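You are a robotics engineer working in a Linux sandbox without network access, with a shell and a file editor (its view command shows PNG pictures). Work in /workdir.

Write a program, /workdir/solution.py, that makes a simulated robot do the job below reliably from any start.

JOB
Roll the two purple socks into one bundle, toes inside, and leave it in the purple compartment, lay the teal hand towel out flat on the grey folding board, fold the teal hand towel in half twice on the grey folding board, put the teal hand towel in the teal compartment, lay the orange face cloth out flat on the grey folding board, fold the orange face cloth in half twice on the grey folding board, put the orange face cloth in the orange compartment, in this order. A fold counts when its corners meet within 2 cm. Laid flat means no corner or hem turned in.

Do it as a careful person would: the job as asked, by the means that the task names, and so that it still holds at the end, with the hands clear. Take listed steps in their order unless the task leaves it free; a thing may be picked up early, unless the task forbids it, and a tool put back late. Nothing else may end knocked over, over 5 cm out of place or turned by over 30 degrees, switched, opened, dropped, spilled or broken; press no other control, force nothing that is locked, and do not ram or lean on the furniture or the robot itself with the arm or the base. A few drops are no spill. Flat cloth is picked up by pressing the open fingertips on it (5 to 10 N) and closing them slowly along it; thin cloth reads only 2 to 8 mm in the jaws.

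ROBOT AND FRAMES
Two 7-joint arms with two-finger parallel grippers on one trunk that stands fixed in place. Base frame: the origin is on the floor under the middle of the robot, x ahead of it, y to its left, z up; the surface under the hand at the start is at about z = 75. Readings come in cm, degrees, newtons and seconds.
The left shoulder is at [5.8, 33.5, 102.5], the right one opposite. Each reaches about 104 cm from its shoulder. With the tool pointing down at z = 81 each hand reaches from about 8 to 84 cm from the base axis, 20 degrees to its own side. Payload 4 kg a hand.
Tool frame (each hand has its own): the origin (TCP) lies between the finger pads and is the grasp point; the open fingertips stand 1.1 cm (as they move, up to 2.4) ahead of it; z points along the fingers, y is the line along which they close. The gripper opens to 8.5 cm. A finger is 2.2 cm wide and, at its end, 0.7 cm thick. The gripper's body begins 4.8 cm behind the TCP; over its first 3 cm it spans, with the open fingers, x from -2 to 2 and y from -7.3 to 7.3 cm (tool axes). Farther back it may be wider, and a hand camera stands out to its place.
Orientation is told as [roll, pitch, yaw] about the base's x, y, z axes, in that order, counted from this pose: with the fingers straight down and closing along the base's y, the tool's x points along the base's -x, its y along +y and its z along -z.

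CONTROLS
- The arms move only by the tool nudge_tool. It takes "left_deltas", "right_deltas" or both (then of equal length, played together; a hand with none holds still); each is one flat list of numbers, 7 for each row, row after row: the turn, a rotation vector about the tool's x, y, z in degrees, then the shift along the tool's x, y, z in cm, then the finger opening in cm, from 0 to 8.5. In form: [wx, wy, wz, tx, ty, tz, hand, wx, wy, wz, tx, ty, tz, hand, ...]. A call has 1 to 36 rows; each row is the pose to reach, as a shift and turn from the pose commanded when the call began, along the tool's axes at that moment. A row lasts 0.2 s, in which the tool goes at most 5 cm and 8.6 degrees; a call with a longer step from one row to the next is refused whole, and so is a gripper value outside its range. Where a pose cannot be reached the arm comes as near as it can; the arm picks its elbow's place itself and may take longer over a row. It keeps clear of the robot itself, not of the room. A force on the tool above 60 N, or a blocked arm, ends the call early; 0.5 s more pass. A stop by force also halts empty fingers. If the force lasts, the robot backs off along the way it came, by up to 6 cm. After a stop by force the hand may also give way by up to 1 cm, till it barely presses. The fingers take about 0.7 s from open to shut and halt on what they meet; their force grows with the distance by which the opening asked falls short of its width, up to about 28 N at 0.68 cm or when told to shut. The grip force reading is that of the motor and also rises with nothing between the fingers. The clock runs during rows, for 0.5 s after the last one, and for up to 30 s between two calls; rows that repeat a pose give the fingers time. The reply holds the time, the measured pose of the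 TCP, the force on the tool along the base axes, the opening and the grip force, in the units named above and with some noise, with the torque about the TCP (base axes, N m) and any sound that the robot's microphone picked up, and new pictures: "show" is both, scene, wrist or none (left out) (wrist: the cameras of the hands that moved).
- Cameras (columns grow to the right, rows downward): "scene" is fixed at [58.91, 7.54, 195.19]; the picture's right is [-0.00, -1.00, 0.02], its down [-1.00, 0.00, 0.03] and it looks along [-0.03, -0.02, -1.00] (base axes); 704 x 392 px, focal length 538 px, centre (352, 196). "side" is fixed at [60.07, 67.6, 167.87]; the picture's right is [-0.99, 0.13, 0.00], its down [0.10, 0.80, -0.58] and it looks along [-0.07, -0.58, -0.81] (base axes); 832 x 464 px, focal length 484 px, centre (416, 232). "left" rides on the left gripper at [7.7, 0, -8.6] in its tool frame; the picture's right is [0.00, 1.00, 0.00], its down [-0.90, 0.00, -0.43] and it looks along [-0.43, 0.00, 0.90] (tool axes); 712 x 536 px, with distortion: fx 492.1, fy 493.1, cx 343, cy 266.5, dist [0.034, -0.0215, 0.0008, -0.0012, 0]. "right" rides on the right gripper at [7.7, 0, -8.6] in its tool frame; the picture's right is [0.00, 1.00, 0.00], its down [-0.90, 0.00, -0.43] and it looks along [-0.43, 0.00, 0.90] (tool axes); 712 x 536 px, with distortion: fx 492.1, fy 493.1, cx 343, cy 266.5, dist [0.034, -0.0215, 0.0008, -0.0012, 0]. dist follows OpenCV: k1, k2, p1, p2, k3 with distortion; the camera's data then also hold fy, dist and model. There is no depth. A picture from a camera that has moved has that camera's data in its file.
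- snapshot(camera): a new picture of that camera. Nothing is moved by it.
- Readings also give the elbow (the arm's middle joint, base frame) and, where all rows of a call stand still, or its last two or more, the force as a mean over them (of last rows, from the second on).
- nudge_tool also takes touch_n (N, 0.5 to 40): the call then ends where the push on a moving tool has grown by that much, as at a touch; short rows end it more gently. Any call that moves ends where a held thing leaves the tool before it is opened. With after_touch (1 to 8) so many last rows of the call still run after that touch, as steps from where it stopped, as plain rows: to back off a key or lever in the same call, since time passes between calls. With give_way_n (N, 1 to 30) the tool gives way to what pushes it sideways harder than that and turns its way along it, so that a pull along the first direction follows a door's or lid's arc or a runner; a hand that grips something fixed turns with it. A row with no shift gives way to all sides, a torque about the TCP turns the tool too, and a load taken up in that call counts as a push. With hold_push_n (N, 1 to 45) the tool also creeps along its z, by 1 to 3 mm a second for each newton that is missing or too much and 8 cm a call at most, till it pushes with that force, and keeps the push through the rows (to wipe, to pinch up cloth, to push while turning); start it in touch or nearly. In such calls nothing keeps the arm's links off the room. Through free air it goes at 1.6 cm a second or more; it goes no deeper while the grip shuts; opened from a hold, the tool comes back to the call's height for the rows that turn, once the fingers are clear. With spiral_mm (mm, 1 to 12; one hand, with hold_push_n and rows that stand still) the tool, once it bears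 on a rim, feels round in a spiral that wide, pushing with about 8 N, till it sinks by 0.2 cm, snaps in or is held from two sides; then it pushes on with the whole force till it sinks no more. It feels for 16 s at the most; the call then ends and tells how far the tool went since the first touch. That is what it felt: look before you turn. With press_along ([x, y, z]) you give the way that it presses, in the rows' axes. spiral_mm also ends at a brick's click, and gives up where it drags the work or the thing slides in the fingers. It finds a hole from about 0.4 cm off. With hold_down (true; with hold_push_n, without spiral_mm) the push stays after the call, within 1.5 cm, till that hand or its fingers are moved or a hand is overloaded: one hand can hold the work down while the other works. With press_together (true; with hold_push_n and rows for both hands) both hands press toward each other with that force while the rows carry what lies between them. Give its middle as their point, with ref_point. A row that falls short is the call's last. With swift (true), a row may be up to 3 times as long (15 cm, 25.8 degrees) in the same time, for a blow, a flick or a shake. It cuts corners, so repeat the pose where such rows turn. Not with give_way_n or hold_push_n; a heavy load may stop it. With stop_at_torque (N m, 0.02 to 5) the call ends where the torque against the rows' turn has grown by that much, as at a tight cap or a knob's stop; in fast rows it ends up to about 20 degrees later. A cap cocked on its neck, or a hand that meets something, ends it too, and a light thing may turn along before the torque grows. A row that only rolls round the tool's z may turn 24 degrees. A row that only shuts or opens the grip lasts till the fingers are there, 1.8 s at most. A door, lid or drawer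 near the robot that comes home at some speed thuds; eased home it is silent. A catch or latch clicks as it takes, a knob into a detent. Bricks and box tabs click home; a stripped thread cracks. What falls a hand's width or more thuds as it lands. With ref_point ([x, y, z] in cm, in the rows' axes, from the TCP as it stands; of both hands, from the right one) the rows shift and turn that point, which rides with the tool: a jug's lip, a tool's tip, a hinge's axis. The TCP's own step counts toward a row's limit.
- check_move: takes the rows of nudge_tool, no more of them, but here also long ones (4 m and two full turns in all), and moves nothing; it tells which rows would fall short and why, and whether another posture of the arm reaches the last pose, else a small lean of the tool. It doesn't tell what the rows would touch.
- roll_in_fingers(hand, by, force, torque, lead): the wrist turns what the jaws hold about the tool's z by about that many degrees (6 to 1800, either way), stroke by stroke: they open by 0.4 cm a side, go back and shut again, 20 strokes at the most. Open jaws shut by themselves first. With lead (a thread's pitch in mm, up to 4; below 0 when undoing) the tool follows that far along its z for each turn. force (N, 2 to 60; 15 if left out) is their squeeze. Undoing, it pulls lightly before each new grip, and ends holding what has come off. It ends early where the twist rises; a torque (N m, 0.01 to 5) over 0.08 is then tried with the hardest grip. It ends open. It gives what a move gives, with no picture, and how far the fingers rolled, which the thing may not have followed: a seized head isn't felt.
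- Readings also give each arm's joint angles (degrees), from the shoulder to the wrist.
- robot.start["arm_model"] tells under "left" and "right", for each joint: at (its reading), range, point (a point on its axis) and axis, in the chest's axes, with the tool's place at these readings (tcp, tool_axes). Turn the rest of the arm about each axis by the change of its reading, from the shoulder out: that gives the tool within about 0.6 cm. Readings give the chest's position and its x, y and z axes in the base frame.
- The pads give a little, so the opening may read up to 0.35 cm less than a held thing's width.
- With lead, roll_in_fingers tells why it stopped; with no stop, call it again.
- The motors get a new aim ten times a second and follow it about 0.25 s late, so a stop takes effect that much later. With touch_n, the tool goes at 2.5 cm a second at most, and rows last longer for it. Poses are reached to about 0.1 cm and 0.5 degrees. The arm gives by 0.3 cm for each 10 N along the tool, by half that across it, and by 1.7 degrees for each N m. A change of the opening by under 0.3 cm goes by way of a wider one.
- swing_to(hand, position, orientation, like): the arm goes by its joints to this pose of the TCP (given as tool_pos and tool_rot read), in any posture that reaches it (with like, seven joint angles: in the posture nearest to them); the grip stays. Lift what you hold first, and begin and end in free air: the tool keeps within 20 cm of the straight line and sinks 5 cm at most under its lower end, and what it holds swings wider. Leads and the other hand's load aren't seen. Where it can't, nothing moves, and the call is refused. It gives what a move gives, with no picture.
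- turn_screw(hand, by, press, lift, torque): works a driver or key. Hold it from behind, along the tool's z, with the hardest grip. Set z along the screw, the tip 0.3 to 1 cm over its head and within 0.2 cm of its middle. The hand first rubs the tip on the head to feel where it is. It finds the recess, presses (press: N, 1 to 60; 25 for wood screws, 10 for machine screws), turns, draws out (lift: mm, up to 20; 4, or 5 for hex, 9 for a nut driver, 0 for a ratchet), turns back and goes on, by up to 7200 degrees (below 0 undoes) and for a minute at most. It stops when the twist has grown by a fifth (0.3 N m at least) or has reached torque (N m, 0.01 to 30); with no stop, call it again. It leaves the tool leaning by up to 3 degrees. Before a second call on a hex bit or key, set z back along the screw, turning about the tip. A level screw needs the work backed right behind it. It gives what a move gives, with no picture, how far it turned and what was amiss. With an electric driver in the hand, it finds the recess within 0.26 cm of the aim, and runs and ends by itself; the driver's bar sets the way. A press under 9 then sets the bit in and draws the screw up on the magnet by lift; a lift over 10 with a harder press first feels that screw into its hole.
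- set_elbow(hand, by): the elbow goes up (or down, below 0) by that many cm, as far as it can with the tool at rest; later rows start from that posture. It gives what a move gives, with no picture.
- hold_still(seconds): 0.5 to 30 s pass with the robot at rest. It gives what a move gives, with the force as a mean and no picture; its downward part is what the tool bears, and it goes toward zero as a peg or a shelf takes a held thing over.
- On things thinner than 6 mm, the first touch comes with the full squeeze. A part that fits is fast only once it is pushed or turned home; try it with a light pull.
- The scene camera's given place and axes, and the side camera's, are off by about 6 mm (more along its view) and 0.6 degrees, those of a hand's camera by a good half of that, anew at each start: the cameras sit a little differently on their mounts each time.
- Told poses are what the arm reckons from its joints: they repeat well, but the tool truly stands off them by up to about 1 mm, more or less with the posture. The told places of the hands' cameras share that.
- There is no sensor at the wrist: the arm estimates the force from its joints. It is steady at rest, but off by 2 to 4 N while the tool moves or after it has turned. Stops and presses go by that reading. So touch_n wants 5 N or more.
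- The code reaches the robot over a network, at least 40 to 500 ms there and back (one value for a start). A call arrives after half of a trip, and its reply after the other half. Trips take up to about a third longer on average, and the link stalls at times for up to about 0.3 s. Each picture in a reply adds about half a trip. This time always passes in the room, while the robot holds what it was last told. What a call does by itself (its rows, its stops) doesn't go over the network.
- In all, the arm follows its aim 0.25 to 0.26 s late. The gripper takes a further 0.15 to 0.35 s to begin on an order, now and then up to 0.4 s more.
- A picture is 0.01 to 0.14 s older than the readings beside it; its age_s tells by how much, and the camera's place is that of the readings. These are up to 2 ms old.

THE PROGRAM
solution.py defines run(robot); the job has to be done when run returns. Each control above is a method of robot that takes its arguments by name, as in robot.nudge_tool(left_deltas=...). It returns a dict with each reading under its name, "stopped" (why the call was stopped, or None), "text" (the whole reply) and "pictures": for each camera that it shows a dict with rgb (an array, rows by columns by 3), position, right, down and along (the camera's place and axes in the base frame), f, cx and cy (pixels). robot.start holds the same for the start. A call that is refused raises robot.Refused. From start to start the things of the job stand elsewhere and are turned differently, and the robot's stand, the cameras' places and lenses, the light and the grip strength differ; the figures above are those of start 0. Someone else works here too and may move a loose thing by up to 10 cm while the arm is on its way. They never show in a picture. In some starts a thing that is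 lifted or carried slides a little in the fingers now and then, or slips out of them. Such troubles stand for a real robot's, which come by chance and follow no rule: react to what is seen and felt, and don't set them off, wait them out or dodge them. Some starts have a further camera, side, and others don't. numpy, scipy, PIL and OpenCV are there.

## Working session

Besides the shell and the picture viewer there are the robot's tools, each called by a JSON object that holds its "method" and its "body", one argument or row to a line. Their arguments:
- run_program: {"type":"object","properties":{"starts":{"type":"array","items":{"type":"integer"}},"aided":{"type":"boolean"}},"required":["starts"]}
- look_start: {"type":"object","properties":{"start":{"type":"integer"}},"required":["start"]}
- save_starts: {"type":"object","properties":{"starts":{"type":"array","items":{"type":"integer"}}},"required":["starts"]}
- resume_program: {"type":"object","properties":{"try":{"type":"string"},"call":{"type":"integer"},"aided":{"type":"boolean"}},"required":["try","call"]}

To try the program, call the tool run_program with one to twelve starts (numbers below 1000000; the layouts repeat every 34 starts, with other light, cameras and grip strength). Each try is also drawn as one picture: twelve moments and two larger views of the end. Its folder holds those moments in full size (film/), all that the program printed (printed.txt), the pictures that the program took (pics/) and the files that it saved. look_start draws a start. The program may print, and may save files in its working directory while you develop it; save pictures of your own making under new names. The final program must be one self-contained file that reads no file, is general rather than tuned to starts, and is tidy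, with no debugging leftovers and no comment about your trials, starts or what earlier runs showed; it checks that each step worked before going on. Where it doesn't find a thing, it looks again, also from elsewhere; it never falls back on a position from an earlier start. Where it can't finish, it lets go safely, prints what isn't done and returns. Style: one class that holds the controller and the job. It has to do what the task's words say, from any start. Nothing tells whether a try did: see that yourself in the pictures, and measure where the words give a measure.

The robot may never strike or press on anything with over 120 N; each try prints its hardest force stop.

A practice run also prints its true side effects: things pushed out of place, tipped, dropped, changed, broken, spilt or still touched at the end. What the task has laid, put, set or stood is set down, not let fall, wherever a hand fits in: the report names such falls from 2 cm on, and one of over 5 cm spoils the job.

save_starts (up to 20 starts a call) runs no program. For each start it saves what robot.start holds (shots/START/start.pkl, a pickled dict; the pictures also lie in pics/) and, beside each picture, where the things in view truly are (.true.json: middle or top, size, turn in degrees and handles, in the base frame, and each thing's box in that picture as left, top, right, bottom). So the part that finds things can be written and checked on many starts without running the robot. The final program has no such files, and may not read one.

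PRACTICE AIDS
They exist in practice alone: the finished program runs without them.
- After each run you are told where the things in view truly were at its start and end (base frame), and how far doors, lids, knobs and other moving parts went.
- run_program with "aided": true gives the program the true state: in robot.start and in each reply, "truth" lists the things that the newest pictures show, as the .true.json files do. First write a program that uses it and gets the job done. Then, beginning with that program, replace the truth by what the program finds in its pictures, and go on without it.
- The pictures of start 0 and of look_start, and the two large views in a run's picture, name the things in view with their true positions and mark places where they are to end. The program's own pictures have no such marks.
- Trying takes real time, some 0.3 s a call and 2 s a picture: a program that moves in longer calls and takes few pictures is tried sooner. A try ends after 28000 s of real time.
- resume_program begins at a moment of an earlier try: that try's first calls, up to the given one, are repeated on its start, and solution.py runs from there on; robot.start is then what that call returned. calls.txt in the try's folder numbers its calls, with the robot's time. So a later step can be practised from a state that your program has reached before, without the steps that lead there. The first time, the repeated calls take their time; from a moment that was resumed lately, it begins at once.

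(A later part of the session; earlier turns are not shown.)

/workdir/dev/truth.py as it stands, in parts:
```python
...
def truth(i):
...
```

```bash
cd /workdir/dev; cat dev.py e7.py e6.py fake.py t_fake.py; cat table.py | cut -c1-600
```

```text
import time, json, traceback
NAMES = {'teal': 'teal hand towel', 'orange': 'orange face cloth', 'purple': 'purple sock'}
class Dev(Job):
    def __init__(s, robot):
        s.t0 = time.time(); s.f = open('log.txt', 'w'); s.j = open('data.jsonl', 'w'); s.k = 0; s.n = 0; s.tr = {}; s.what = 'purple'; s.fresh = False; s.stage = ''
        super().__init__(robot)
        s.keep(robot.start)
    def keep(s, r):
        new = {}
        for t in r.get('truth') or []:
            new.setdefault(t['name'] + ('T' if 'top' in t else ''), []).append(t)
        s.tr.update(new)
    def L(s, p): return (np.array(p, float) - s.origin) @ s.axes
    def true(s): return [dict(c=np.round(s.L(t['own_corners']), 2).tolist(), open=t['lies_open'], top=round(t['top_z'] - s.origin[2], 2)) for t in s.tr.get(NAMES[s.what], [])]
    def log(s, *a):
        with np.printoptions(precision=1, suppress=True, linewidth=250):
            print('[%5.1f %4d #%d]' % (s.state['clock'], time.time() - s.t0, s.n), *a, file=s.f, flush=True)
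    def record(s, tag, **kw):
        T = s.true(); print(json.dumps(dict(tag=tag, stage=s.stage, what=s.what, k=s.k, n=s.n, true=T, P=getattr(s, 'P', None), **kw), default=lambda x: np.asarray(x).tolist()), file=s.j, flush=True)
        for t in T: s.log('TRUE', tag, 'd%d' % s.k, np.round(t['c'], 1).tolist(), 'open', t['open'], 'top %.1f' % t['top'])
    def note(s, tag, *a):
        s.log('NOTE', tag, *a)
        if tag == 'first' and s.true(): c = np.array(s.true()[0]['c'])[s.order]; s.log('F1ERR', (c[3] - c[0])[:2], (c[2] - c[1])[:2], 'true', c[[0, 3, 1, 2], :2].ravel())
        if tag == 'second' and s.true(): c = np.array(s.true()[0]['c'])[s.order][[1, 2, 3, 0]]; s.log('F2ERR', (c[1:] - c[0])[:, :2].ravel(), 'spread %.2f' % spreadof(c), 'true', c[:, :2].ravel())
        if tag in ('put', 'pinched', 'hanging'):
            for c, p in s.state['pictures'].items(): s.save(s.stage + tag + '_' + c, p['rgb'])
            s.record(tag, tips={h: s.tip(h) for h in HANDS}, opening={h: s.state[h + '_opening'] for h in HANDS})
    def call(s, name, **args):
        r = super().call(name, **args); s.n += 1; s.keep(r)
        hs = [h for h in HANDS if h + '_deltas' in args or args.get('hand') == h]
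        o = [' .', name[:5], ','.join(k for k in args if not k.endswith('deltas'))]
        for h in hs:
            o += [len(args.get(h + '_deltas', [])) // 7, h[0], s.pos(h), 'F', np.round(r[h + '_force']).astype(int), 'o%.2f' % r[h + '_opening'], 'j', ','.join('%d' % j for j in r[h + '_joint angles'])]
        s.log(*o)
        for l in r['text'].split('\n'):
            if l and not l.startswith(('stops so far', 'left_', 'right_', 'clock', 'chest', 'left joints', 'right joints', 'taken')): s.log('   !', l[:170])
        return r
    def save(s, tag, rgb, ext='jpg'):
        s.k += 1; cv2.imwrite('d%03d_%s.%s' % (s.k, tag, ext), np.ascontiguousarray(rgb[:, :, ::-1]))
    def save_plan(s, tag, v=0):
        s.ks = int(np.clip((64 - v - 27) / CELL, 0, 1280 - 540)); cv2.imwrite('c%03d.png' % (s.k + 1), np.clip(s.crease * 100, 0, 255).astype('u1')[:, s.ks:s.ks + 540])
        j = int(np.clip((64 - v - 27) / CELL, 0, 1280 - 540))
        s.save(s.stage + tag, (np.clip(np.exp(s.plan) * 128, 1, 255) * s.seen[..., None]).astype('u1')[:, j:j + 540], 'png'); s.record(tag, col=j)
    def look(s, *a, **k): super().look(*a, **k); s.save_plan('look')
    def look_at(s, hand, target, *a, **k): super().look_at(hand, target, *a, **k); s.save_plan('at', target[1])
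    def moved(s, *a):
        m = super().moved(*a)
        if m: s.log('MOVED'); s.save_plan('moved', s.tip(a[0][0])[1])
        return m
    def pinch(s, *a, **k):
        ok = super().pinch(*a, **k)
        if not ok:
            s.log('PINCH FAILED')
            for c, p in s.state['pictures'].items(): s.save('failed_' + c, p['rgb'])
        return ok
    def pick_pair(s, colour, mask):
        p = super().pick_pair(colour, mask)
        if p: s.log('pair', p[0]['place'][:2], '%.2f' % p[0]['merit'], p[0]['held'], p[1]['place'][:2], '%.2f' % p[1]['merit'], p[1]['held'], p[2]); s.record('pair', pair=[p[0]['place'], p[1]['place']], edge=p[2], held=s.last_held, missed=s.missed)
        return p
    def survey(s):
        super().survey()
        b = s.tr.get('grey folding boardT', [None])[0]
        s.log('SURVEY score %.2f' % s.spot_score, 'fit', np.round(s.fitted.x, 2).tolist(), 'rms %.3f' % np.sqrt(np.mean(s.fitted.fun[12:] ** 2)), len(s.fitted.fun))
        if b: s.log('BOARD ERR', np.round(s.L(b['top']), 2).tolist(), round(wrap(b['yaw'] + 90 - heading(s.axes[:, 0])), 2))
    def find_sorter(s):
        super().find_sorter()
        for c, k in s.bins.items(): s.log('BIN', c, k.mean(0)[:2], k[:, :2].ravel())
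    def clear(s):
        s.pinch({'left': (vec(0, 10, .3), attitude(0), 5.5, 0 * UP), 'right': (vec(7, -10, .3), attitude(0), 5.5, 0 * UP)})
        s.move({'left': [(vec(-4, 14, 30), attitude(20, 10, 0)), (vec(-4, 66, 30), attitude(60, 20, 45)), (None, None, 5), (), ()], 'right': [(vec(-6, -18, 26), attitude(0, 10, 0)), (vec(-12, -70, 26), attitude(-30)), (None, None, 5), (), ()]})
def true_corners(s): return np.array(s.true()[0]['c'])
def spreadof(c): return np.linalg.norm(c[:, None, :2] - c[None, :, :2], axis=-1).max()
def draw(rng):
    c = lambda *a: a[rng.integers(len(a))]
    return dict(lay=dict(depth=2.4, drift=1, height=.7, shift=1, end=-12.5), first=dict(depth=2.7, drift=1), lead=0.9,
                second=dict(depth=3.6, cant=8, short=0.0, aside=3.0), stow=dict(depth=2.7))
def folds(s, colour, K):
    c0 = true_corners(s); order = [int(np.argmin(np.linalg.norm(c0 - k, axis=1))) for k in K]; s.order = order
    s.stage = 'f1'; lead = vec(0, -s.P['lead'], 0); s.log('P', s.P)
    if not s.fold_first(colour, K, lead): return False
    got = s.true_up_first(colour, K, lead)
    if not got: return False
    s.stage = 'f2'
    if not s.fold_second(colour, *got, 1): return False
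    packet, gap = s.true_up_second(colour, got[1][1], 1)
    if gap > 5: return False
    s.stage = 'stow'
    if not s.stow_cloth(colour, packet, 1): return False
    c = true_corners(s)[order][[1, 2, 3, 0]]; s.log('STOWERR', (c[1:] - c[0])[:, :2].ravel(), 'spread %.2f' % spreadof(c), 'at', c[0])
    return True
def resumed(s):
    for n, t in TABLE.items():
        for clock, colour in t['clocks'].items():
            if abs(clock - s.state['clock']) < .12:
                b = s.tr['grey folding boardT'][0]; s.axes = turn(UP, wrap(b['yaw'] + 90 - t['dyaw'])); s.origin = np.array(b['top']) - s.axes @ t['err']
                s.mount = dict(left=np.array(t['mount'][:6]), right=np.array(t['mount'][6:])); s.bins = {c: np.c_[np.reshape(k, (4, 2)), np.zeros(4)] for c, k in t['bins'].items()}
                for h in HANDS: s.balance(h)
                s.what = colour; s.log('RESUMED', n, colour, time.strftime('%X')); return colour
def run(robot):
    s = Dev(robot); rng = np.random.default_rng(0)
    try:
        colour = resumed(s); s.P = draw(rng); s.chart(HANDS, 0.5); s.stage = 'flat'; s.save_plan('look')
        folds(s, colour, box(s.cloth(colour))); s.log('END', time.strftime('%X'))
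    except Exception: s.log(traceback.format_exc())
def draw(rng):
    c = lambda *a: a[rng.integers(len(a))]
    return dict(lay=dict(depth=2.4, drift=c(1, .5), height=c(.5, 1.0), shift=1, end=-13.0),
                first=dict(depth=c(2.1, 2.5), cant=4, drift=c(1, .5), height=c(.8, 1.2), short=0.2),
                second=dict(depth=c(2.6, 3.3, 4.3), cant=c(6, 12), drift=c(1, .4), height=c(1.5, 2.0), lean=c(0, 28), short=0.0, aside=5.0),
                stow=dict(depth=c(3.0, 4.2), drift=c(0, .5), height=1.0, lift=c(4.2, 6.5), lean=c(10, 22), short=1.2), fix=(c(0, 0, 1), c(0, 1), c(3, 6)))
def true_corners(s): return np.array(s.true()[0]['c'])
def spreadof(c): return np.linalg.norm(c[:, None, :2] - c[None, :, :2], axis=-1).max()
def cycle(s, colour, rng):
    s.stage = 'flat'; K = s.flatten(colour); s.log('P', s.P); c0 = true_corners(s)
    order = [int(np.argmin(np.linalg.norm(c0 - k, axis=1))) for k in K]
    s.stage = 'f1'
    if not s.fold_first(colour, K): return False
    aims = (K[0] + vec(2, -1.5, 0), K[1] + vec(2, 1.5, 0))
    s.look(1.0, aims, 36); K1 = box(s.cloth(colour)); s.log('box', K1[:, :2].ravel())
    c = true_corners(s)[order]; e = [at(c[0] - c[3], 0), at(c[1] - c[2], 0)]; i = int(length(e[1]) > length(e[0]))
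    s.log('F1ERR', e[0][:2], e[1][:2])
    if length(e[i]) > 4: return False
    if s.P['fix'][0] or length(e[i]) > 1.3:
        s.stage = 'x1'; s.log('STROKE', i, e[i][:2], s.P['fix'][2]); s.stroke(at(c[3 - i], 0) + vec(3, 3 * (2 * i - 1), 0), e[i], 0.9, s.P['fix'][2])
        s.look(1.0, aims, 36); K1 = box(s.cloth(colour)); c = true_corners(s)[order]; s.log('F1ERR', (c[0] - c[3])[:2], (c[1] - c[2])[:2])
    s.stage = 'f2'
    if not s.fold_second(colour, K1): return False
    aims = (K[0] + vec(2, -1, 0), (K1[0] + K1[2]) / 2 - vec(0, 1.5, 0))
    s.look(1.5, aims, 32); K2 = box(s.cloth(colour)); s.log('box', K2[:, :2].ravel())
    c = true_corners(s)[order][[0, 3, 2, 1]]; s.log('F2ERR', (c[1:] - c[0])[:, :2].ravel(), 'spread %.2f' % spreadof(c))
    if spreadof(c) > 6: return False
    if s.P['fix'][1] or spreadof(c) > 2.5:
        e = at(c[:2].mean(0) - c[2:].mean(0), 0); e = e if length(e) > .6 else vec(0, .8, 0)
        s.stage = 'x2'; s.log('STROKE', e[:2], s.P['fix'][2]); s.stroke(at(c[3], 0) + vec(3.5, -3, 0), e, 1.8, s.P['fix'][2])
        s.look(1.5, aims, 32); K2 = box(s.cloth(colour)); c = true_corners(s)[order][[0, 3, 2, 1]]; s.log('F2ERR', (c[1:] - c[0])[:, :2].ravel(), 'spread %.2f' % spreadof(c))
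    s.stage = 'stow'
    if not s.stow_cloth(colour, K2): return False
    c = true_corners(s)[order][[0, 3, 2, 1]]; s.log('STOWERR', (c[1:] - c[0])[:, :2].ravel(), 'spread %.2f' % spreadof(c), 'at', c[0])
    return True
def run(robot):
    s = Dev(robot); rng = np.random.default_rng(int(abs(robot.start['pictures']['scene']['position'][1]) * 100))
    try:
        s.survey(); s.find_sorter(); s.clear()
        for colour in ('teal', 'orange')[::1 if rng.random() < .6 else -1]:
            if s.state['clock'] > 480: break
            s.what = colour; s.P = draw(rng); s.stage = 'fetch'; s.fetch(colour)
            while not cycle(s, colour, rng) and s.state['clock'] < 520: s.P = draw(rng)
    except Exception: s.log(traceback.format_exc())
"""kinematic stand-in for the robot, to catch coding errors before a real try"""
import sys,os; sys.path.insert(0,'/workdir/dev')
from truth import *
import cv2
from scipy.spatial.transform import Rotation as Rot
R0=np.diag([-1.,1,-1])
class Refused(Exception): pass
G=np.array([128,135,143.])
def col(a,b,l=0): return tuple(float(x) for x in np.clip((G+4)*np.exp([a+l,l,b+l])-4,0,255))
TEAL,ORANGE,PURPLE=col(-.42,-.05,-.08),col(.41,-.55,-.06),col(.21,.34,-.5)
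def rect(u,v,a,b): return [(u-a/2,v-b/2),(u+a/2,v-b/2),(u+a/2,v+b/2),(u-a/2,v+b/2)]
BASE=[(col(.21,-.37),rect(0,0,38,44)),(col(0,0),rect(0,0,36,42)),(col(-.57,-.06,-.2),rect(7.6,-40.3,16.6,30.8)),(col(.52,-.78),rect(-9.6,-33.1,16.6,16.3)),(col(.3,.45,-.6),rect(-9.6,-48.8,16.6,13.9))]
SOCK=np.array([(-17,-11.4),(-12,-13),(5,-1.6),(5,21),(-3.3,21),(-3.3,2.8),(-16.6,-6.2)])
class Fake:
    Refused=Refused
    def __init__(s,i):
        s.start=start(i); T=truth(i); s.start['truth']=[t for k,v in T.items() for t in (v.values() if k=='purple sock' else [v])]
        s.st={k:v for k,v in s.start.items() if k!='pictures'}; s.b=T['grey folding boardT']; s.polys=[]; s.hook=None; s.lean=[]
    def pic(s,h):
        if h not in('left','right'): return s.start['pictures'][h]
        R=Rot.from_euler('xyz',s.st[h+'_tool_rot'],degrees=True).as_matrix()@R0; c=dict(s.start['pictures'][h]); c['dist']=np.zeros(5)
        c['position']=np.array(s.st[h+'_tool_pos'])+R@[7.7,0,-8.6]; c['right']=R@[0,1,0]; c['down']=R@[-.9026,0,-.4305]; c['along']=R@[-.4305,0,.9026]
        T=np.full((800,1600,3),col(.28,-.38,-.4),'u1'); a=np.radians(s.b['yaw']+90); A=np.array([[np.cos(a),np.sin(a)],[-np.sin(a),np.cos(a)]])
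        for k,P in BASE+s.polys: cv2.fillPoly(T,[np.round((np.array(P)[:,::-1]+(80,40))*10).astype('i4')],k)
        x,y=np.meshgrid((np.arange(712)-c['cx'])/c['f'],(np.arange(536)-c['cy'])/c['fy']); d=x[...,None]*c['right']+y[...,None]*c['down']+c['along']
        p=c['position']+[.2,-.2,0]; t=(76.2-p[2])/np.minimum(d[...,2],-1e-3); P=((p+t[...,None]*d)[...,:2]-s.b['top'][:2])@A.T
        c['rgb']=cv2.remap(T,((P[...,1]+80)*10).astype('f4'),((P[...,0]+40)*10).astype('f4'),1); return c
    def joints(s,h):
        R=Rot.from_euler('xyz',s.st[h+'_tool_rot'],degrees=True).as_matrix()@R0; g=1 if h=='left' else -1
        y=(np.degrees(np.arctan2(R[1,1],R[0,1]))-90)*g; s.st[h+'_joint angles']=[0,30,-20,80,0,70,150-((y+30)%360-30)]
    def swing_to(s,hand,position,orientation,like):
        s.st[hand+'_tool_pos']=position; s.st[hand+'_tool_rot']=orientation; s.joints(hand); return dict(s.st,text='',pictures={})
    def nudge_tool(s,show=None,**a):
        hs=[h for h in('left','right') if h+'_deltas' in a]; stop=None
        assert len({len(a[h+'_deltas']) for h in hs})==1
        for h in hs:
            D=np.array(a[h+'_deltas']).reshape(-1,7); assert len(D)<=36 and np.isfinite(D).all()
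            m=3 if a.get('swift') else 1; E=np.vstack([np.zeros(7),D]); Q=Rot.from_rotvec(E[:,:3],degrees=True)
            assert np.linalg.norm(np.diff(E[:,3:6],axis=0),axis=1).max()<=5*m and np.degrees((Q[:-1].inv()*Q[1:]).magnitude()).max()<=8.6*m
            if 'touch_n' in a: D=D[:max(1,len(D)*4//10)]; Q=Q[:len(D)+1]; stop='stopped in row %d'%len(D)
            R=Rot.from_euler('xyz',s.st[h+'_tool_rot'],degrees=True).as_matrix()@R0
            s.st[h+'_tool_pos']=(np.array(s.st[h+'_tool_pos'])+R@D[-1,3:6]).tolist(); s.st[h+'_tool_rot']=Rot.from_matrix(R@Q[-1].as_matrix()@R0).as_euler('xyz',degrees=True).tolist(); s.st[h+'_opening']=max(D[-1,6],.4); s.joints(h)
        s.st['clock']+=len(D)*.2+.8
        return dict(s.st,text='',stopped=stop,pictures={h:s.pic(h) for h in (hs if show else [])})
    def snapshot(s,camera): return dict(s.st,text='',pictures={camera:s.pic(camera)})
import sys,os; sys.path.insert(0,'/workdir/dev'); sys.path.insert(0,'/workdir')
os.makedirs('/tmp/t',exist_ok=True); os.chdir('/tmp/t')
from fake import *; import solution as S
r=Fake(int(sys.argv[1])); r.polys=[(TEAL,rect(8,35,16,16)),(ORANGE,rect(-8,35,16,16))]
s=S.Dev(r); s.P=S.draw(np.random.default_rng(0)); s.P['fix']=(1,1,3); s.survey(); s.find_sorter()
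def after(name,polys):
    f=getattr(s,name); polys=list(polys)
    def g(*a,**k):
        x=f(*a,**k)
        if polys: r.polys=polys.pop(0)
        return x
    setattr(s,name,g)
after('let_go',[[(TEAL,p)] for p in ([(-5,18),(-9,-10),(0,-19),(8,-12)],[(-15,-16),(-15,19),(10,19),(10,-18)],rect(-3,0,24.5,39.5),rect(-9,0,12.5,39.5),rect(-9,10,12.5,20))])
cs=[[(-15,19,0),(-15,-19,0),(9,-19,0),(9,19,0)]]+[[(-15,19,0),(-15,-19,0),(-14,-19,0),(-15,19,0)]]*2+[[(-15,19,0),(-15,18,0),(-14,18,0),(-15,19,0)]]*9
S.true_corners=lambda s: np.array(cs.pop(0),float)
s.what='teal'; s.fetch('teal'); print(S.cycle(s,'teal',None)); s.clear()
TABLE = {13: {'mount': [-0.12, 0.02, -0.43, -0.14, -0.02, -0.14, 0.15, 0.05, -0.22, -0.38, 0.05, 0.19], 'err': [0.09, 0.09, 0.0], 'dyaw': -0.27, 'bins': {'purple': [-18.0, -42.0, -18.0, -55.9, -1.6, -55.9, -2.0, -42.2], 'teal': [-0.6, -25.2, -0.6, -55.9, 15.6, -55.9, 15.6, -25.2], 'orange': [-18.4, -24.5, -18.6, -40.6, -2.0, -41.1, -1.9, -24.5]}, 'clocks': {187.9: 'teal', 595.4: 'orange'}}, 14: {'mount': [-0.05, 0.34, -0.66, 0.07, -0.5, -0.48, 0.07, -0.39, 0.18, -0.39, 0.17, -0.37], 'err': [-0.02, 0.07, 0.01], 'dyaw': -0.2, 'bins': {'purple': [-17.8, -42.0, -17.9, -55.7, -1.7, -55.8, -1.7, -42
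```

```bash
cd /workdir/dev; cat t_set.py t_fit.py t_fit2.py t_fit3.py t_bin.py sheet2.py ana2.py crop2.py mont.py
```

```text
"""dataset of flatten looks -> set.pkl"""
from plans import *
from solution import *
import re,pickle
out=[]
for d in sorted(sum([glob.glob('/workdir/runs/%s_start*'%r) for r in sys.argv[1:]],[])):
    L=open(d+'/log.txt').read().split('\n'); info={}; held=[]; span=0; sp=0
    for l in L:
        if 'NOTE span' in l: sp=float(l.split()[-1])
        if ' . nudge ' in l and 'swift' not in l and 'hold_push' not in l:
            g=[([float(x) for x in b.split()],float(o)) for b,o in re.findall(r' [lr] \[([^\]]*)\] F \[[^\]]*\] o([\d.]+)',l)]
            if g and all(p[2]<5 and .09<o<2 for p,o in g):
                held=[vec(p[0],p[1]-np.sign(p[1])*.5,0) for p,o in g]; span=sp if len(g)==2 else 0; sp=0
        m=re.search(r'TRUE look d(\d+)',l)
        if m: info[int(m.group(1))]=(held,span)
    for _,r,job,c in each([d],('flat',)):
        other=job.coloured('teal' if r['what']=='orange' else 'orange')&ON_MAT
        m=job.cloth(r['what'])
        if m is None or area(other)>60 or len(r['true'])!=1: continue
        job.crease=job.crease.astype('f2'); job.plan=job.plan.astype('f2')[:,370:910]
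        out.append(dict(d=d,k=r['k'],what=r['what'],c=c,open=r['true'][0]['open'],mask=np.packbits(m),crease=job.crease,plan=job.plan,seen=np.packbits(job.seen),held=info[r['k']][0],span=info[r['k']][1]))
pickle.dump(out,open('/tmp/set.pkl','wb')); print(len(out), sum(o['what']=='teal' for o in out))
import pickle,sys; sys.path.insert(0,'/workdir')
from solution import *
np.set_printoptions(precision=2,suppress=True,linewidth=200)
D=pickle.load(open('/tmp/set.pkl','rb'))
def job_of(o):
    j=Job.__new__(Job); j.crease=o['crease'].astype('f4'); j.seen=np.unpackbits(o['seen'])[:U.size].reshape(U.shape)>0
    j.plan=np.zeros(GRID.shape,'f4'); j.plan[:,370:910]=o['plan']; return j,np.unpackbits(o['mask'])[:U.size].reshape(U.shape)>0
if __name__=='__main__':
  for o in D:
    j,m=job_of(o); rim=outline(m); K=j.corners(m); light=ndimage.gaussian_filter(j.plan.mean(-1),.7)
    t=np.roll(rim,-4,0)-np.roll(rim,4,0); n=np.cross(UP,t/np.linalg.norm(t,axis=1)[:,None])
    prof=np.stack([light[cell(rim+x*n)] for x in (-.9,-.5,-.2,.15,.35,.6,1.0,1.5)],1)
    to_edge=ndimage.distance_transform_edt((j.crease<0.3)&morph(m,cv2.MORPH_ERODE,0.1))*CELL
    for k in K:
        i=k['index']; P=np.roll(prof,-i,0); a=np.roll(rim,-i,0)-rim[i]
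        k['prof']=np.stack([np.median(P[12:42],0),np.median(P[-42:-12],0)])
        k['hems']=[unit(a[s*50]-a[s*6]) for s in (1,-1)]
        k['bend']=[abs(wrap(heading(a[s*60]-a[s*30])-heading(a[s*30]-a[s*4]))) for s in (1,-1)]
        dist=np.linalg.norm(o['c'][:,:2]-k['place'][:2],axis=1); k['id']=int(dist.argmin()); k['dist']=dist.min()
    o['K']=K; o['area']=area(m); o['ur']=(U[m].min(),U[m].max()); o['mid']=GRID[m].mean(0); o['pairs']={}
    for a,one in enumerate(K):
        for b,other in enumerate(K):
            if a==b: continue
            along=unit(other['place']-one['place']); arc=np.roll(rim,-one['index'],0)[:(other['index']-one['index'])%len(rim)]
            o['pairs'][a,b]=dict(off=np.abs(np.cross(arc-one['place'],along)[:,2]).max(),arc=len(arc)*.1,covered=np.mean(to_edge[cell(np.linspace(one['place'],other['place']))]>1.2))
    for key in ('crease','plan','seen'): o[key]=None
  pickle.dump(D,open('/tmp/set2.pkl','wb'))
import pickle,sys; sys.path.insert(0,'/workdir')
from solution import *
np.set_printoptions(precision=2,suppress=True,linewidth=200)
D=pickle.load(open('/tmp/set2.pkl','rb'))
def logit(X,y,lam=1.):
    mu,sd=X.mean(0),X.std(0)+1e-9; Z=np.c_[(X-mu)/sd,np.ones(len(X))]
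    w=optimize.minimize(lambda w:(np.logaddexp(0,Z@w)-y*(Z@w)).sum()+lam*(w[:-1]**2).sum()/2,np.zeros(Z.shape[1]),jac=lambda w:Z.T@(1/(1+np.exp(-Z@w))-y)+lam*np.r_[w[:-1],0]).x
    return np.r_[w[:-1]/sd,w[-1]-(w[:-1]*mu/sd).sum()],w
def feats(o,k):
    sp,pt,pl,cut=k['x']; P=k['prof']; hd=min([length(k['place']-h) for h in o['held']]+[99])
    rim=P[:,4]-P[:,7]; rim2=P[:,3]-P[:,6]; sh=P[:,2]-P[:,0]; sh2=P[:,1]-P[:,0]
    return dict(spread=abs(sp-86),point=pt,plain=min(pl,3.5),cut=cut*1.,rimmin=rim.min(),rimmax=rim.max(),rim2min=rim2.min(),rim2max=rim2.max(),shmin=sh.min(),shmax=sh.max(),sh2=sh2.mean(),bend=min(max(k['bend']),50),bendmin=min(k['bend']),held=(hd<6.5)*1.,far=min(o['ur'][1]-k['place'][0],12)*(len(o['held'])==2),out=length(k['place']-o['mid'])/np.hypot(*CLOTH_SIZE[o['what']]),teal=(o['what']=='teal')*1.)
if __name__=='__main__':
    F=[(feats(o,k),k['dist']<2.0,n) for n,o in enumerate(D) if o['open']<.88 for k in o['K']]; y=np.array([f[1] for f in F])*1.; g=np.array([hash(D[f[2]]['d'])%5 for f in F]); print(len(F),y.mean())
    def cv(names):
        X=np.array([[f[0][n] for n in names] for f in F]); p=np.zeros(len(y))
        for i in range(5): w,_=logit(X[g!=i],y[g!=i]); p[g==i]=X[g==i]@w[:-1]+w[-1]
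        return (np.logaddexp(0,p)-y*p).mean(),(p[y>0][:,None]>p[y==0][None]).mean()
    base=['spread','point','plain','cut']; print(cv(base))
    for _ in range(6):
        r=sorted((cv(base+[n]),n) for n in F[0][0] if n not in base); print([(n,round(a[0],3),round(a[1],3)) for a,n in r[:4]]); base.append(r[0][1])
    print(base,*logit(np.array([[f[0][n] for n in base] for f in F]),y))
from t_fit2 import *
names=['spread','point','plain','cut','sh','out']
def cf(o,k):
    f=feats(o,k); f['sh']=(f['shmin']+f['shmax'])/2; return [f[n] for n in names]
X=np.array([cf(o,k) for o in D if o['open']<.88 for k in o['K']]); y=np.array([k['dist']<2 for o in D if o['open']<.88 for k in o['K']])*1.
w,z=logit(X,y); print(names,w.round(3).tolist())
S=[]
for o in D:
    long,short=CLOTH_SIZE[o['what']]; K=o['K']; teal=o['what']=='teal'
    if o['area']>.9*long*short: continue
    for k in K: k['odds']=np.array(cf(o,k))@w[:-1]+w[-1]; k['p']=1/(1+np.exp(-k['odds'])); k['held']=False
    for h in o['held']:
        k=min(K,key=lambda k:length(k['place']-h)-3*k['p'])
        if length(k['place']-h)<7: k['held']=True
    two=len(o['held'])==2; diag=two and o['span']>(37.3 if teal else 23.0); rows=[]; lab=[]; kinds=[]
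    for (a,b),p in o['pairs'].items():
        if a>b: continue
        A,B=K[a],K[b]; chord=B['place']-A['place']; span=length(chord); along=unit(chord)
        if length(chord+4.2*(B['inward']-A['inward']))<14: continue
        off=min(p['off'],o['pairs'][b,a]['off']); arc=min(p['arc'],o['pairs'][b,a]['arc'])
        al=[np.degrees(np.arccos(max(h@along*s for h in k['hems']).clip(-1,1))) for k,s in ((A,1),(B,-1))]
        nh=A['held']+B['held']; far=sum(min(o['ur'][1]-k['place'][0],12) for k in (A,B))*two
        f=dict(logp=np.log(A['p'])+np.log(B['p']),covered=p['covered'],short=max(long-span-3,0)/long,over=min(max(span-long-.5,0),3),straight=(off<2.5)*1.,off=min(off,8),align=min(al[0],45)+min(al[1],45),alignmax=min(max(al),45),
               held1=(nh==1)*two*1.,held2=(nh==2)*1.,diag1=diag*(nh==1)*1.,diag2=diag*(nh==2)*1.,trail1=(not two)*nh*1.,far=far,farnd=far*(not diag),across=along[1]**2*two,arc=min(abs(arc-long),15),arcs=min(max(long-arc,0),15),arcl=min(max(arc-long,0),15),arc6=min(abs(arc-long+1),6),arcsp=min(abs(arc-long+1),abs(span-long+2)+2,12),spanfit=min(abs(span-long+2),8),slack=min(arc-span,12),over1=min(max(span-long,0),2),plainf=sum(min(k['plain'],6) for k in (A,B)),held2d=(nh==2)*1.,minp=np.log(min(A['p'],B['p'])),sump=A['p']+B['p'],isshort=teal*(abs(span-short)<2.5)*1.)
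        ok=max(A['dist'],B['dist'])<3 and A['id']!=B['id']; kind='x' if not ok else 'diag' if (A['id']-B['id'])%2==0 else 'long' if not teal or {A['id'],B['id']} in ({0,3},{1,2}) else 'short'
        if not ok and min(A['dist'],B['dist'])<3: kind='one'
        rows.append(f); lab.append(kind=='long' and nh<2); kinds.append(kind+('H' if nh==2 else ''))
    if rows: S.append((rows,np.array(lab),kinds,hash(o['d'])%5,o))
print(len(S),'with good pair',np.mean([s[1].any() for s in S]))
def fit(S,N):
    T=[(np.array([[r[n] for n in N] for r in s[0]]),s[1]) for s in S if s[1].any()]; sd=np.vstack([t[0] for t in T]).std(0)+1e-9
    def loss(w):
        L=.3*w@w; g=.6*w
        for X,y in T:
            X=X/sd; z=X@w; e=np.exp(z-z.max()); L-=np.log(e[y].sum()/e.sum()); g=g-(e[y]@X[y]/e[y].sum()-e@X/e.sum())
        return L,g
    return optimize.minimize(loss,np.zeros(len(N)),jac=True).x/sd
def cv(N,show=False):
    L=[];hit=[];ks=[]
    for i in range(5):
        w=fit([s for s in S if s[3]!=i],N)
        for s in S:
            if s[3]!=i: continue
            z=np.array([[r[n] for n in N] for r in s[0]])@w; e=np.exp(z-z.max()); ks.append(s[2][z.argmax()])
            if s[1].any(): L.append(-np.log(e[s[1]].sum()/e.sum())); hit.append(s[1][z.argmax()])
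    if show: print({k:ks.count(k) for k in set(ks)})
    return round(np.mean(L),3),round(np.mean(hit),3)
if __name__=='__main__':
  N=['logp','held2','over']; print(cv(N))
  for _ in range(7):
    r=sorted((cv(N+[n]),n) for n in S[0][0][0] if n not in N); print([(n,*map(float,a)) for a,n in r[:4]]); N.append(r[0][1])
  print(dict(zip(N,fit(S,N).round(2).tolist()))); cv(N,True)
from plans import *
from solution import *
import re
ims=[]
for d in sorted(glob.glob('/workdir/runs/0[01][0789]_start*')):
    R=[r for r in map(json.loads,open(d+'/data.jsonl')) if 'col' in r]
    for i,r in enumerate(R):
        if r['stage']!='stow' or r['tag']!='at' or not r['true'] or np.array(r['true'][0]['c'])[:,1].max()>-24: continue
        col=r['what']; sat=lambda j:(lambda a,b,l:(-a if col=='teal' else a-b,l))(*j.tints())
        p=load(d,R[i-1]); m=p.cloth(col); s,l=sat(p); ref=np.median(s[m]),np.median(l[m])
        j=load(d,r); s,l=sat(j); c=j.coloured(col)&(V<-24)
        h,e=np.histogram(s[c],np.arange(.2,.8,.03) if col=='teal' else np.arange(.8,1.6,.04)); print(d[-11:],col,np.round(ref,2),(h//300).tolist())
        mask=morph(c&(s<ref[0]*1.17),cv2.MORPH_OPEN,.4)
        im=np.clip(np.exp(j.plan)*170,0,255).astype('u1')[...,::-1].copy(); im[mask&~morph(mask,cv2.MORPH_ERODE,.2)]=(0,255,255); ims.append(cv2.resize(im[40:460,820:1240],(260,260),interpolation=cv2.INTER_AREA))
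while len(ims)%6: ims.append(ims[0]*0)
cv2.imwrite('/workdir/pics/m.jpg',np.vstack([np.hstack(ims[i:i+6]) for i in range(0,len(ims),6)]))
"""sheet2.py WIDTH COLS dirs: flatten looks with the grips that followed"""
import sys,glob,cv2,numpy as np,json,re
w,cols=int(sys.argv[1]),int(sys.argv[2]); row=[]
for d in sys.argv[3:]:
    d,_,what=d.partition(':')
    R={r['k']:r for r in map(json.loads,open(d+'/data.jsonl')) if 'col' in r and r['stage']=='flat' and r['tag']=='look' and what in r['what']}
    L=open(d+'/log.txt').read().split('\n'); G={}; k=None
    for l in L:
        m=re.search(r'TRUE look d(\d+)',l)
        if m: k=int(m.group(1))
        if 'hold_push_n,show' in l and k not in G: G[k]=[([float(x) for x in b.split()],float(o)) for b,o in re.findall(r' [lr] \[([^\]]*)\] F \[[^\]]*\] o([\d.]+)',l)]
    for k,r in R.items():
        im=cv2.imread(glob.glob(d+'/d%03d_*'%k)[0]); px=lambda c:(int((64-c[1])*10-r['col']),int((24-c[0])*10))
        for t in r['true']:
            for i,c in enumerate(t['c']): cv2.circle(im,px(c),max(4,1100//w),[(0,0,255),(0,255,0),(255,0,0),(255,0,255)][i],-1)
        for p,o in G.get(k,[]): cv2.drawMarker(im,px(p),(0,255,255) if o>.09 else (0,0,0),cv2.MARKER_TILTED_CROSS,22,4)
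        im=cv2.resize(im[30:490],(w,w*23//27),interpolation=cv2.INTER_AREA); cv2.putText(im,d.split('start')[-1]+':%d'%k,(2,12),0,.45,(0,255,255),1); row.append(im)
while len(row)%cols: row.append(row[0]*0)
cv2.imwrite('/workdir/pics/m.jpg',np.vstack([np.hstack(row[i:i+cols]) for i in range(0,len(row),cols)]),[1,90])
import sys,json,glob,numpy as np
np.set_printoptions(precision=1,suppress=True,linewidth=220)
for d in sorted(glob.glob('../runs/%s_start*'%sys.argv[1])):
    R=[r for r in map(json.loads,open(d+'/data.jsonl')) if r['true']]
    for i,r in enumerate(R):
        if r['stage']==sys.argv[2] and r['tag']=='pinched':
            S=[np.array(x['true'][0]['c']) for x in (R[i-1],r,R[i+1],R[i+2])]
            f=[x for x in R[:i] if x['stage']=='flat'][-1]; c=np.array(f['true'][0]['c'])
            o=[np.argmax(c[:,:2]@w) for w in ((-1,1),(-1,-1),(1,-1),(1,1))]
            P=r['P'][{'f1':'first','f2':'second'}[r['stage']]]
            print(d[-2:],r['what'][0],' '.join('%s=%s'%kv for kv in P.items() if kv[0] not in('short','aside')),'o',[round(x,2) for x in r['opening'].values() if x<3],[round(x,2) for x in R[i+1]['opening'].values() if x<3])
            S=[s[o] for s in S]
            if r['stage']=='f2':
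                h=min(r['opening'],key=r['opening'].get); T=[np.array(x['tips'][h]) for x in (r,R[i+1])]
                print('    before in-out',(S[0][2]-S[0][1])[:2],'pinched in',S[1][2]-T[0]*[1,1,0],'out',S[1][1]-T[0]*[1,1,0],'put in',S[2][2]-T[1]*[1,1,0],'out',S[2][1]-T[1]*[1,1,0],'end in',(S[3][2]-T[1])[:2],'out',(S[3][1]-T[1])[:2], 'base moved',(S[3][0]-S[0][0])[:2])
            else:
                for h,a,b in (('left',3,0),('right',2,1)):
                    T=[np.array(x['tips'][h])*[1,1,0] for x in (r,R[i+1])]
                    print('    ',h[0],'pinched',S[1][a]-T[0],'put',S[2][a]-T[1],'end',S[3][a]-T[1],'base moved',(S[3][b]-S[0][b])[:2],'ERR',(S[3][a]-S[3][b])[:2])
import sys,json,cv2,numpy as np,glob
# crop2.py RUN STAGE HALF SCALE COLS [max]
run,stage,half,sc,cols=sys.argv[1],sys.argv[2],int(sys.argv[3]),float(sys.argv[4]),int(sys.argv[5]); ims=[]
for d in sorted(glob.glob('../runs/%s_start*'%run)):
  for r in map(json.loads,open(d+'/data.jsonl')):
    if r['stage']!=stage or 'col' not in r or not r['true'] or r['tag']=='moved': continue
    k=r['k']; im=cv2.imread(glob.glob(d+'/d%03d_*'%k)[0]); c=np.array(r['true'][0]['c'])
    P=np.stack([(64-c[:,1])*10-r['col'],(24-c[:,0])*10],1); m=np.median(P,0)+[half*.35,-half*.35]
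    M=np.array([[sc,0,sc*(half-m[0])],[0,sc,sc*(half-m[1])]]); o=cv2.warpAffine(im,M,(int(2*half*sc),)*2,flags=cv2.INTER_CUBIC)
    o=np.clip(o*1.4,0,255).astype('u1')
    for i,j in enumerate(np.argsort(c[:,2])): cv2.circle(o,tuple((M@[*P[j],1]).astype(int).tolist()),3,[(0,0,255),(0,255,0),(255,0,0),(255,0,255)][i],-1)
    cv2.putText(o,d.split('start')[-1]+':%d'%k,(2,14),0,.5,(0,255,255),1); ims.append(o)
ims=ims[:int(sys.argv[6])] if len(sys.argv)>6 else ims
while len(ims)%cols: ims.append(ims[0]*0)
cv2.imwrite('/workdir/pics/m.jpg',np.vstack([np.hstack(ims[i:i+cols]) for i in range(0,len(ims),cols)]),[1,92])
import sys,cv2,numpy as np,glob,os
def mont(files,out,cols=3,w=470):
    ims=[]
    for f in files:
        im=cv2.imread(f); h=int(w*0.753)
        s=min(w/im.shape[1],h/im.shape[0]); r=cv2.resize(im,None,fx=s,fy=s,interpolation=cv2.INTER_AREA)
        c=np.zeros((h,w,3),np.uint8); c[:r.shape[0],:r.shape[1]]=r[:h,:w]
        cv2.putText(c,os.path.basename(f)[:-4],(4,16),0,0.55,(0,255,255),2); ims.append(c)
    while len(ims)%cols: ims.append(ims[0]*0)
    cv2.imwrite(out,np.vstack([np.hstack(ims[i:i+cols]) for i in range(0,len(ims),cols)]),[cv2.IMWRITE_JPEG_QUALITY,90])
if __name__=='__main__':
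    cols=int(sys.argv[1]); w=int(sys.argv[2])
    mont(sys.argv[3:],'/workdir/pics/m.jpg',cols,w)
```

```bash
cd /workdir/runs; for d in 009_start25 010_start18; do echo $d; grep -E "NOTE (first|second)|F1ERR|F2ERR|STOWERR|END|TRUE (put|pinched|hanging)" $d/log.txt | cut -c1-230; done; ls /workdir/runs | tail -30 | tr '\n' ' '; cat /workdir/dev/plans.py; ls /workdir/shots | tr '\n' ' '
```

```text
009_start25
[169.3   22 #3] TRUE pinched d3 [[-14.9, 19.7, 0.3], [7.0, 18.3, 1.8], [7.1, -19.6, 1.4], [-15.0, -19.5, 1.2]] open 0.92 top 2.3
[173.3   44 #4] TRUE put d5 [[-15.0, 19.7, 0.3], [-13.2, 17.9, 2.1], [-13.1, -20.3, 1.8], [-15.1, -19.6, 0.7]] open 0.47 top 2.9
[178.0   58 #6] NOTE first [-14.9  19.7 -14.9  17.6 -14.3 -19.7 -14.2 -20.4] 2.103071560353128
[178.0   58 #6] F1ERR [-0.  -2.2] [ 0.6 -0.7] true [-15.   19.8 -15.   17.6 -15.1 -19.5 -14.5 -20.2]
[188.2   85 #11] NOTE first [-14.9  19.8 -14.4  19.  -14.2 -19.7 -14.3 -20.4] 0.9833672261234294
[188.2   85 #11] F1ERR [ 0.5 -0.8] [ 0.6 -0.6] true [-15.   19.9 -14.5  19.1 -15.1 -19.5 -14.5 -20.1]
[198.5  109 #15] TRUE pinched d8 [[-13.1, 17.2, 2.3], [-13.9, 16.4, 3.1], [-14.5, -20.2, 1.4], [-15.1, -19.5, 0.9]] open 0.49 top 3.1
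[203.8  133 #16] TRUE put d9 [[-14.3, -16.0, 2.5], [-14.2, -17.3, 3.5], [-14.6, -20.2, 1.1], [-15.2, -19.5, 0.6]] open 0.27 top 3.9
[214.4  154 #20] NOTE second [-14.2 -19.7 -14.3 -20.4 -14.4 -19.  -15.5 -18.2] 2.5059928172283565 [ 0.7 -1.5  0. ]
[214.4  154 #20] F2ERR [ 0.6 -0.6  0.4  0.7 -0.6  1.4] spread 2.34 true [-15.2 -19.6 -14.6 -20.2 -14.8 -18.9 -15.8 -18.2]
[224.6  179 #25] NOTE second [-14.2 -19.7 -14.3 -20.4 -14.6 -20.6 -14.9 -20.6] 1.0938447765437964 [0.5 0.5 0. ]
[224.6  179 #25] F2ERR [ 1.3 -2.   1.1 -0.9  0.3 -0.7] spread 2.39 true [-15.1 -19.6 -13.8 -21.6 -14.  -20.5 -14.8 -20.3]
[234.2  207 #28] TRUE pinched d12 [[-15.6, -20.1, 2.5], [-14.6, -20.1, 3.3], [-14.5, -20.9, 1.6], [-14.9, -19.8, 0.9]] open 0.22 top 4.8
[238.7  228 #29] TRUE hanging d14 [[-9.0, -10.1, 26.3], [-8.0, -10.1, 27.2], [-7.9, -10.9, 25.5], [-8.3, -9.8, 24.7]] open 0.12 top 28.4
[246.7  264 #30] TRUE put d16 [[0.5, -52.1, 2.0], [1.5, -52.1, 2.8], [1.5, -52.8, 1.1], [1.0, -51.5, 0.7]] open 0.2 top 4.5
[252.8  283 #32] STOWERR [-0.  -2.  -0.1 -1.4 -1.5 -1.2] spread 2.00 at [  1.3 -50.7   0.4]
[252.8  283 #32] END 10:09:08
010_start18
[197.4   29 #3] TRUE pinched d3 [[-15.0, 6.7, 0.7], [-14.5, -17.7, 1.0], [7.9, -16.9, 0.6], [7.8, 6.5, 1.4]] open 0.96 top 1.4
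[201.3   57 #4] TRUE put d5 [[-15.1, 6.7, 0.4], [-14.5, -17.7, 0.9], [-12.7, -17.7, 1.0], [-13.3, 5.8, 1.8]] open 0.5 top 2.0
[209.7   80 #8] NOTE first [-14.9   6.6 -14.9   5.6 -13.9 -17.4 -14.  -18.5] 1.1114003855829766
[209.7   80 #8] F1ERR [ 0.2 -1.1] [ 0.4 -0.8] true [-15.1   6.7 -14.9   5.6 -14.5 -17.8 -14.1 -18.6]
[220.5  102 #12] TRUE pinched d7 [[-14.4, 3.1, 2.3], [-14.5, -17.8, 1.0], [-14.1, -18.6, 1.3], [-14.0, 2.8, 3.3]] open 0.49 top 3.3
[223.8  117 #13] TRUE put d8 [[-13.8, -14.0, 3.3], [-14.6, -17.8, 0.7], [-14.1, -18.7, 1.0], [-13.6, -14.7, 4.0]] open 0.3 top 5.2
[229.8  134 #15] NOTE second [-13.9 -17.4 -14.  -18.5 -13.9 -15.9 -14.8 -15.1] 3.492849839314646 [ 0.4 -2.4  0. ]
[229.8  134 #15] F2ERR [ 0.5 -0.9  1.1  0.8 -0.1  2.4] spread 3.36 true [-14.7 -17.8 -14.2 -18.7 -13.6 -17.  -14.8 -15.4]
[241.0  177 #20] NOTE second [-13.9 -17.4 -14.  -18.5 -13.3 -19.8 -14.3 -18.1] 2.4948119490999514 [-0.1  1.   0. ]
[241.0  177 #20] F2ERR [ 0.9 -2.2  1.1 -1.1  0.  -0.4] spread 2.37 true [-14.5 -18.  -13.6 -20.2 -13.4 -19.1 -14.5 -18.4]
[250.8  212 #25] NOTE second [-13.9 -17.4 -14.  -18.5 -13.4 -19.4 -14.9 -16.2] 3.5632728974940533 [ 0.2 -0.1  0. ]
[250.8  212 #25] F2ERR [ 0.9 -1.9  1.2 -0.5 -0.5  1.2] spread 3.41 true [-14.6 -17.9 -13.7 -19.8 -13.4 -18.4 -15.1 -16.7]
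[260.8  261 #28] TRUE pinched d12 [[-13.1, -18.3, 1.3], [-13.9, -18.8, 0.7], [-14.2, -18.6, 2.9], [-12.9, -18.0, 3.4]] open 0.22 top 5.2
[264.2  281 #29] TRUE hanging d14 [[-7.3, -12.0, 18.9], [-8.1, -12.1, 18.1], [-8.4, -12.2, 20.4], [-7.1, -11.6, 20.9]] open 0.17 top 22.4
[270.1  305 #30] TRUE put d16 [[-15.1, -38.2, 0.7], [-15.9, -38.2, 0.0], [-16.3, -38.4, 2.2], [-14.9, -37.9, 2.7]] open 0.21 top 4.7
[276.9  324 #32] STOWERR [-0.4 -1.   0.4  0.1 -0.8  1.7] spread 2.73 at [-15.3 -38.8   0.1]
[276.9  324 #32] END 10:24:02
006_start24 006_start29 006_start3 006_start30 007_start1 007_start10 007_start11 007_start18 007_start19 007_start2 007_start23 007_start30 007_start5 007_start7 007_start8 007_start9 008_start12 008_start13 008_start14 008_start15 008_start17 008_start18 008_start19 008_start20 008_start22 008_start25 008_start28 008_start33 009_start25 010_start18 import sys,json,glob,cv2,numpy as np,types,importlib
sys.path.insert(0,'/workdir')
import solution as S
def load(d,r):
    im=cv2.imread(glob.glob(d+'/d%03d_*'%r['k'])[0])[:,:,::-1]
    j=S.Job.__new__(S.Job); j.plan=np.zeros(S.GRID.shape,'f4'); j.seen=np.zeros(S.U.shape,bool); c=r['col']
    j.seen[:,c:c+im.shape[1]]=im.max(-1)>0; j.plan[:,c:c+im.shape[1]]=np.log((im+.5)/128)*(im.max(-1)>0)[...,None]; j.steep=j.seen*1.0
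    j.crease=S.ndimage.gaussian_gradient_magnitude(j.plan.mean(-1),1.0)/S.CELL; j.last_held=[]; j.missed=[]; j.note=lambda *a:None
    if glob.glob(d+'/c%03d.png'%r['k']): j.crease[:,c:c+im.shape[1]]=cv2.imread(d+'/c%03d.png'%r['k'],0)/100
    return j
def each(dirs,stages,tags=('look',)):
    for d in dirs:
        last=None
        for r in map(json.loads,open(d+'/data.jsonl')):
            if r['stage'] in stages and r['tag'] in tags and r['true']:
                c=np.array(r['true'][0]['c'])
                if last is not None and np.abs(c-last).max()<.4: continue
                last=c; yield d,r,load(d,r),c
0 1 10 11 12 13 14 15 16 17 18 19 2 20 21 22 23 24 25 26 27 28 29 3 30 31 32 33 34 35 36 37 38 39 4 5 6 7 8 9 
```

View /workdir/start0/pics/000_scene.png

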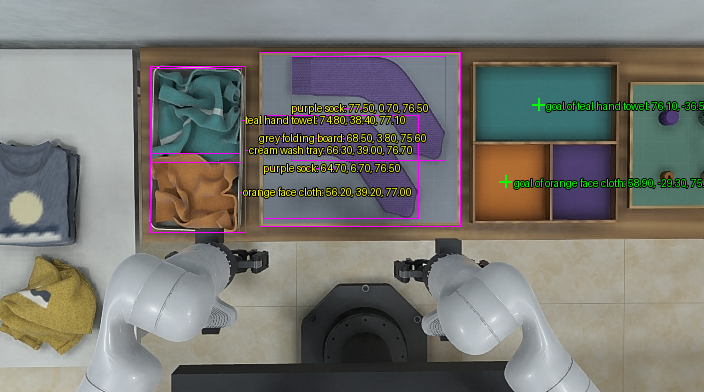

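```bash
cd /workdir/runs; ls 008_start12 | grep -v -E '^(d|c)[0-9]' | tr '\n' ' '; echo; grep -c MOVED */log.txt | grep -v ':0' | tr '\n' ' '; echo; cat */log.txt | grep -E '^\[[^]]*\] +!' | sed -E 's/^\[[^]]*\] +! //; s/[0-9.-]+/N/g' | cut -c1-130 | sort | uniq -c | sort -rn | head -30; ls /workdir /workdir/runs | head -100 | tr '\n' ' '
```

```text
calls.txt data.jsonl film film.png log.txt pics printed.txt solution.py 
008_start13/log.txt:1 008_start17/log.txt:1 008_start33/log.txt:2 
    212 stops so far: N, the hardest at N N
    114 stopped in row N (left hand): the force on the tool changed by as much as was asked; the commanded pose now lies on the row's line
     97 stopped in row N (right hand): the force on the tool changed by as much as was asked; the commanded pose now lies on the row's lin
     43 right hand out of reach, approached as far as the arm can: row N (row N: joint N at its end (N is at the shoulder); short by N cm 
     19 stopped in row N (right hand): the held thing left the tool; the commanded pose is now the measured one
     17 stopped in row N (right hand): the force on the tool passed its limit at N N (the readings are from after the stop); the commanded
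     16 stopped in row N (left hand): the held thing left the tool; the commanded pose is now the measured one
      9 taken
      9 right hand out of reach, approached as far as the arm can: row N (row N: joint N, N at its end (N is at the shoulder); short by N 
      8 stopped in row N (left hand): the force on the tool passed its limit at N N (the readings are from after the stop); the commanded 
      8 stopped in row N (left hand): the arm was blocked (hand on something outside); the commanded pose is now the measured one
      7 left hand out of reach, approached as far as the arm can: row N (row N: joint N, N at its end (N is at the shoulder); short by N c
      6 stopped in row N (right hand): the arm was blocked (hand on something outside); the commanded pose is now the measured one
      4 right hand out of reach, approached as far as the arm can: row N (row N: the arm is stretched; short by N cm and N degrees)
      2 stops so far: N
      2 left hand out of reach, approached as far as the arm can: row N (row N: the arm would meet the other arm; short by N cm and N degr
      1 the right forearm leant on something, up to N N
      1 stopped in row N (left hand): the arm was blocked (hand on the other arm); the commanded pose is now the measured one
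      1 right hand out of reach, approached as far as the arm can: row N (row N: the arm would meet the other arm; short by N cm and N deg
/workdir: __pycache__ dev pics runs shots solution.py start0  /workdir/runs: 003_start16 004_start16 004_start3 004_start6 004_start9 005_start14 005_start24 005_start3 005_start6 005_start9 006_start0 006_start16 006_start24 006_start29 006_start3 006_start30 007_start1 007_start10 007_start11 007_start18 007_start19 007_start2 007_start23 007_start30 007_start5 007_start7 007_start8 007_start9 008_start12 008_start13 008_start14 008_start15 008_start17 008_start18 008_start19 008_start20 008_start22 008_start25 008_start28 008_start33 009_start25 010_start18 
```

```bash
cd /workdir/dev; cat truth.py; python3 - <<'E'
from truth import *
import numpy as np
for i in range(0,40):
    T=truth(i); b=T['grey folding boardT']; a=np.radians(b['yaw']+90); A=np.array([[np.cos(a),np.sin(a)],[-np.sin(a),np.cos(a)]])
    L=lambda p:(A@(np.array(p[:2])-b['top'][:2])).round(1).tolist()
    if i==0: print(list(T)); print(T['purple sock']); print(T['teal hand towel'])
    print(i,np.round(b['top'][:2],1),round(b['yaw']+90,1),[L(s['middle']) for s in T['purple sock'].values()],L(T['teal hand towel']['middle']),L(T['orange face cloth']['middle']))
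E
```

```text
import pickle,json,numpy as np,glob
def truth(i):
    T={}
    for f in glob.glob(f'/workdir/shots/{i}/pics/*.true.json'):
        for t in json.load(open(f))['things']:
            k=t['name']+('T' if 'top' in t else '')
            if k=='purple sock':
                T.setdefault(k,{})[tuple(t['centre'])]=t
            else: T[k]=t
    return T
def start(i): return pickle.load(open(f'/workdir/shots/{i}/start.pkl','rb'))
['purple compartmentT', 'purple sock', 'teal hand towel', 'grey folding boardT', 'teal compartmentT', 'orange face cloth', 'orange compartmentT', 'cream wash tray', 'grey folding board']
{(64.7, 6.7, 76.5): {'name': 'purple sock', 'centre': [64.7, 6.7, 76.5], 'corners': [[73.6, 24.9, 76.4], [65.5, 24.9, 76.7], [51.3, -6.6, 76.8], [57.0, -8.8, 76.7]], 'top_z': 77.2, 'own_corners': [[51.5, -7.2, 76.8], [72.6, 2.5, 76.3], [73.6, 24.9, 76.4], [65.5, 24.9, 76.7]], 'lies_open': 1.0, 'neck': [62.6, 5.3, 76.4], 'box': [-30, 194, 323, 402]}, (77.5, 0.7, 76.5): {'name': 'purple sock', 'centre': [77.5, 0.7, 76.5], 'corners': [[86.4, 18.9, 76.4], [78.3, 18.9, 76.7], [64.1, -12.6, 76.8], [69.8, -14.8, 76.7]], 'top_z': 77.2, 'own_corners': [[64.3, -13.2, 76.8], [85.4, -3.5, 76.3], [86.4, 18.9, 76.4], [78.3, 18.9, 76.7]], 'lies_open': 1.0, 'neck': [75.4, -0.7, 76.4], 'box': [-31, 329, 273, 493]}}
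{'name': 'teal hand towel', 'centre': [74.8, 38.4, 77.1], 'corners': [[83.6, 47.3, 77.6], [63.5, 48.0, 76.2], [65.6, 30.1, 75.7], [82.6, 30.0, 78.0]], 'top_z': 80.8, 'own_corners': [[63.5, 48.0, 76.2], [65.6, 30.1, 75.7], [80.5, 29.3, 79.9], [83.6, 47.3, 77.6]], 'lies_open': 0.36, 'box': [365, 310, 582, 489]}Traceback (most recent call last):
  File "<stdin>", line 7, in <module>
KeyError: 'middle'
```

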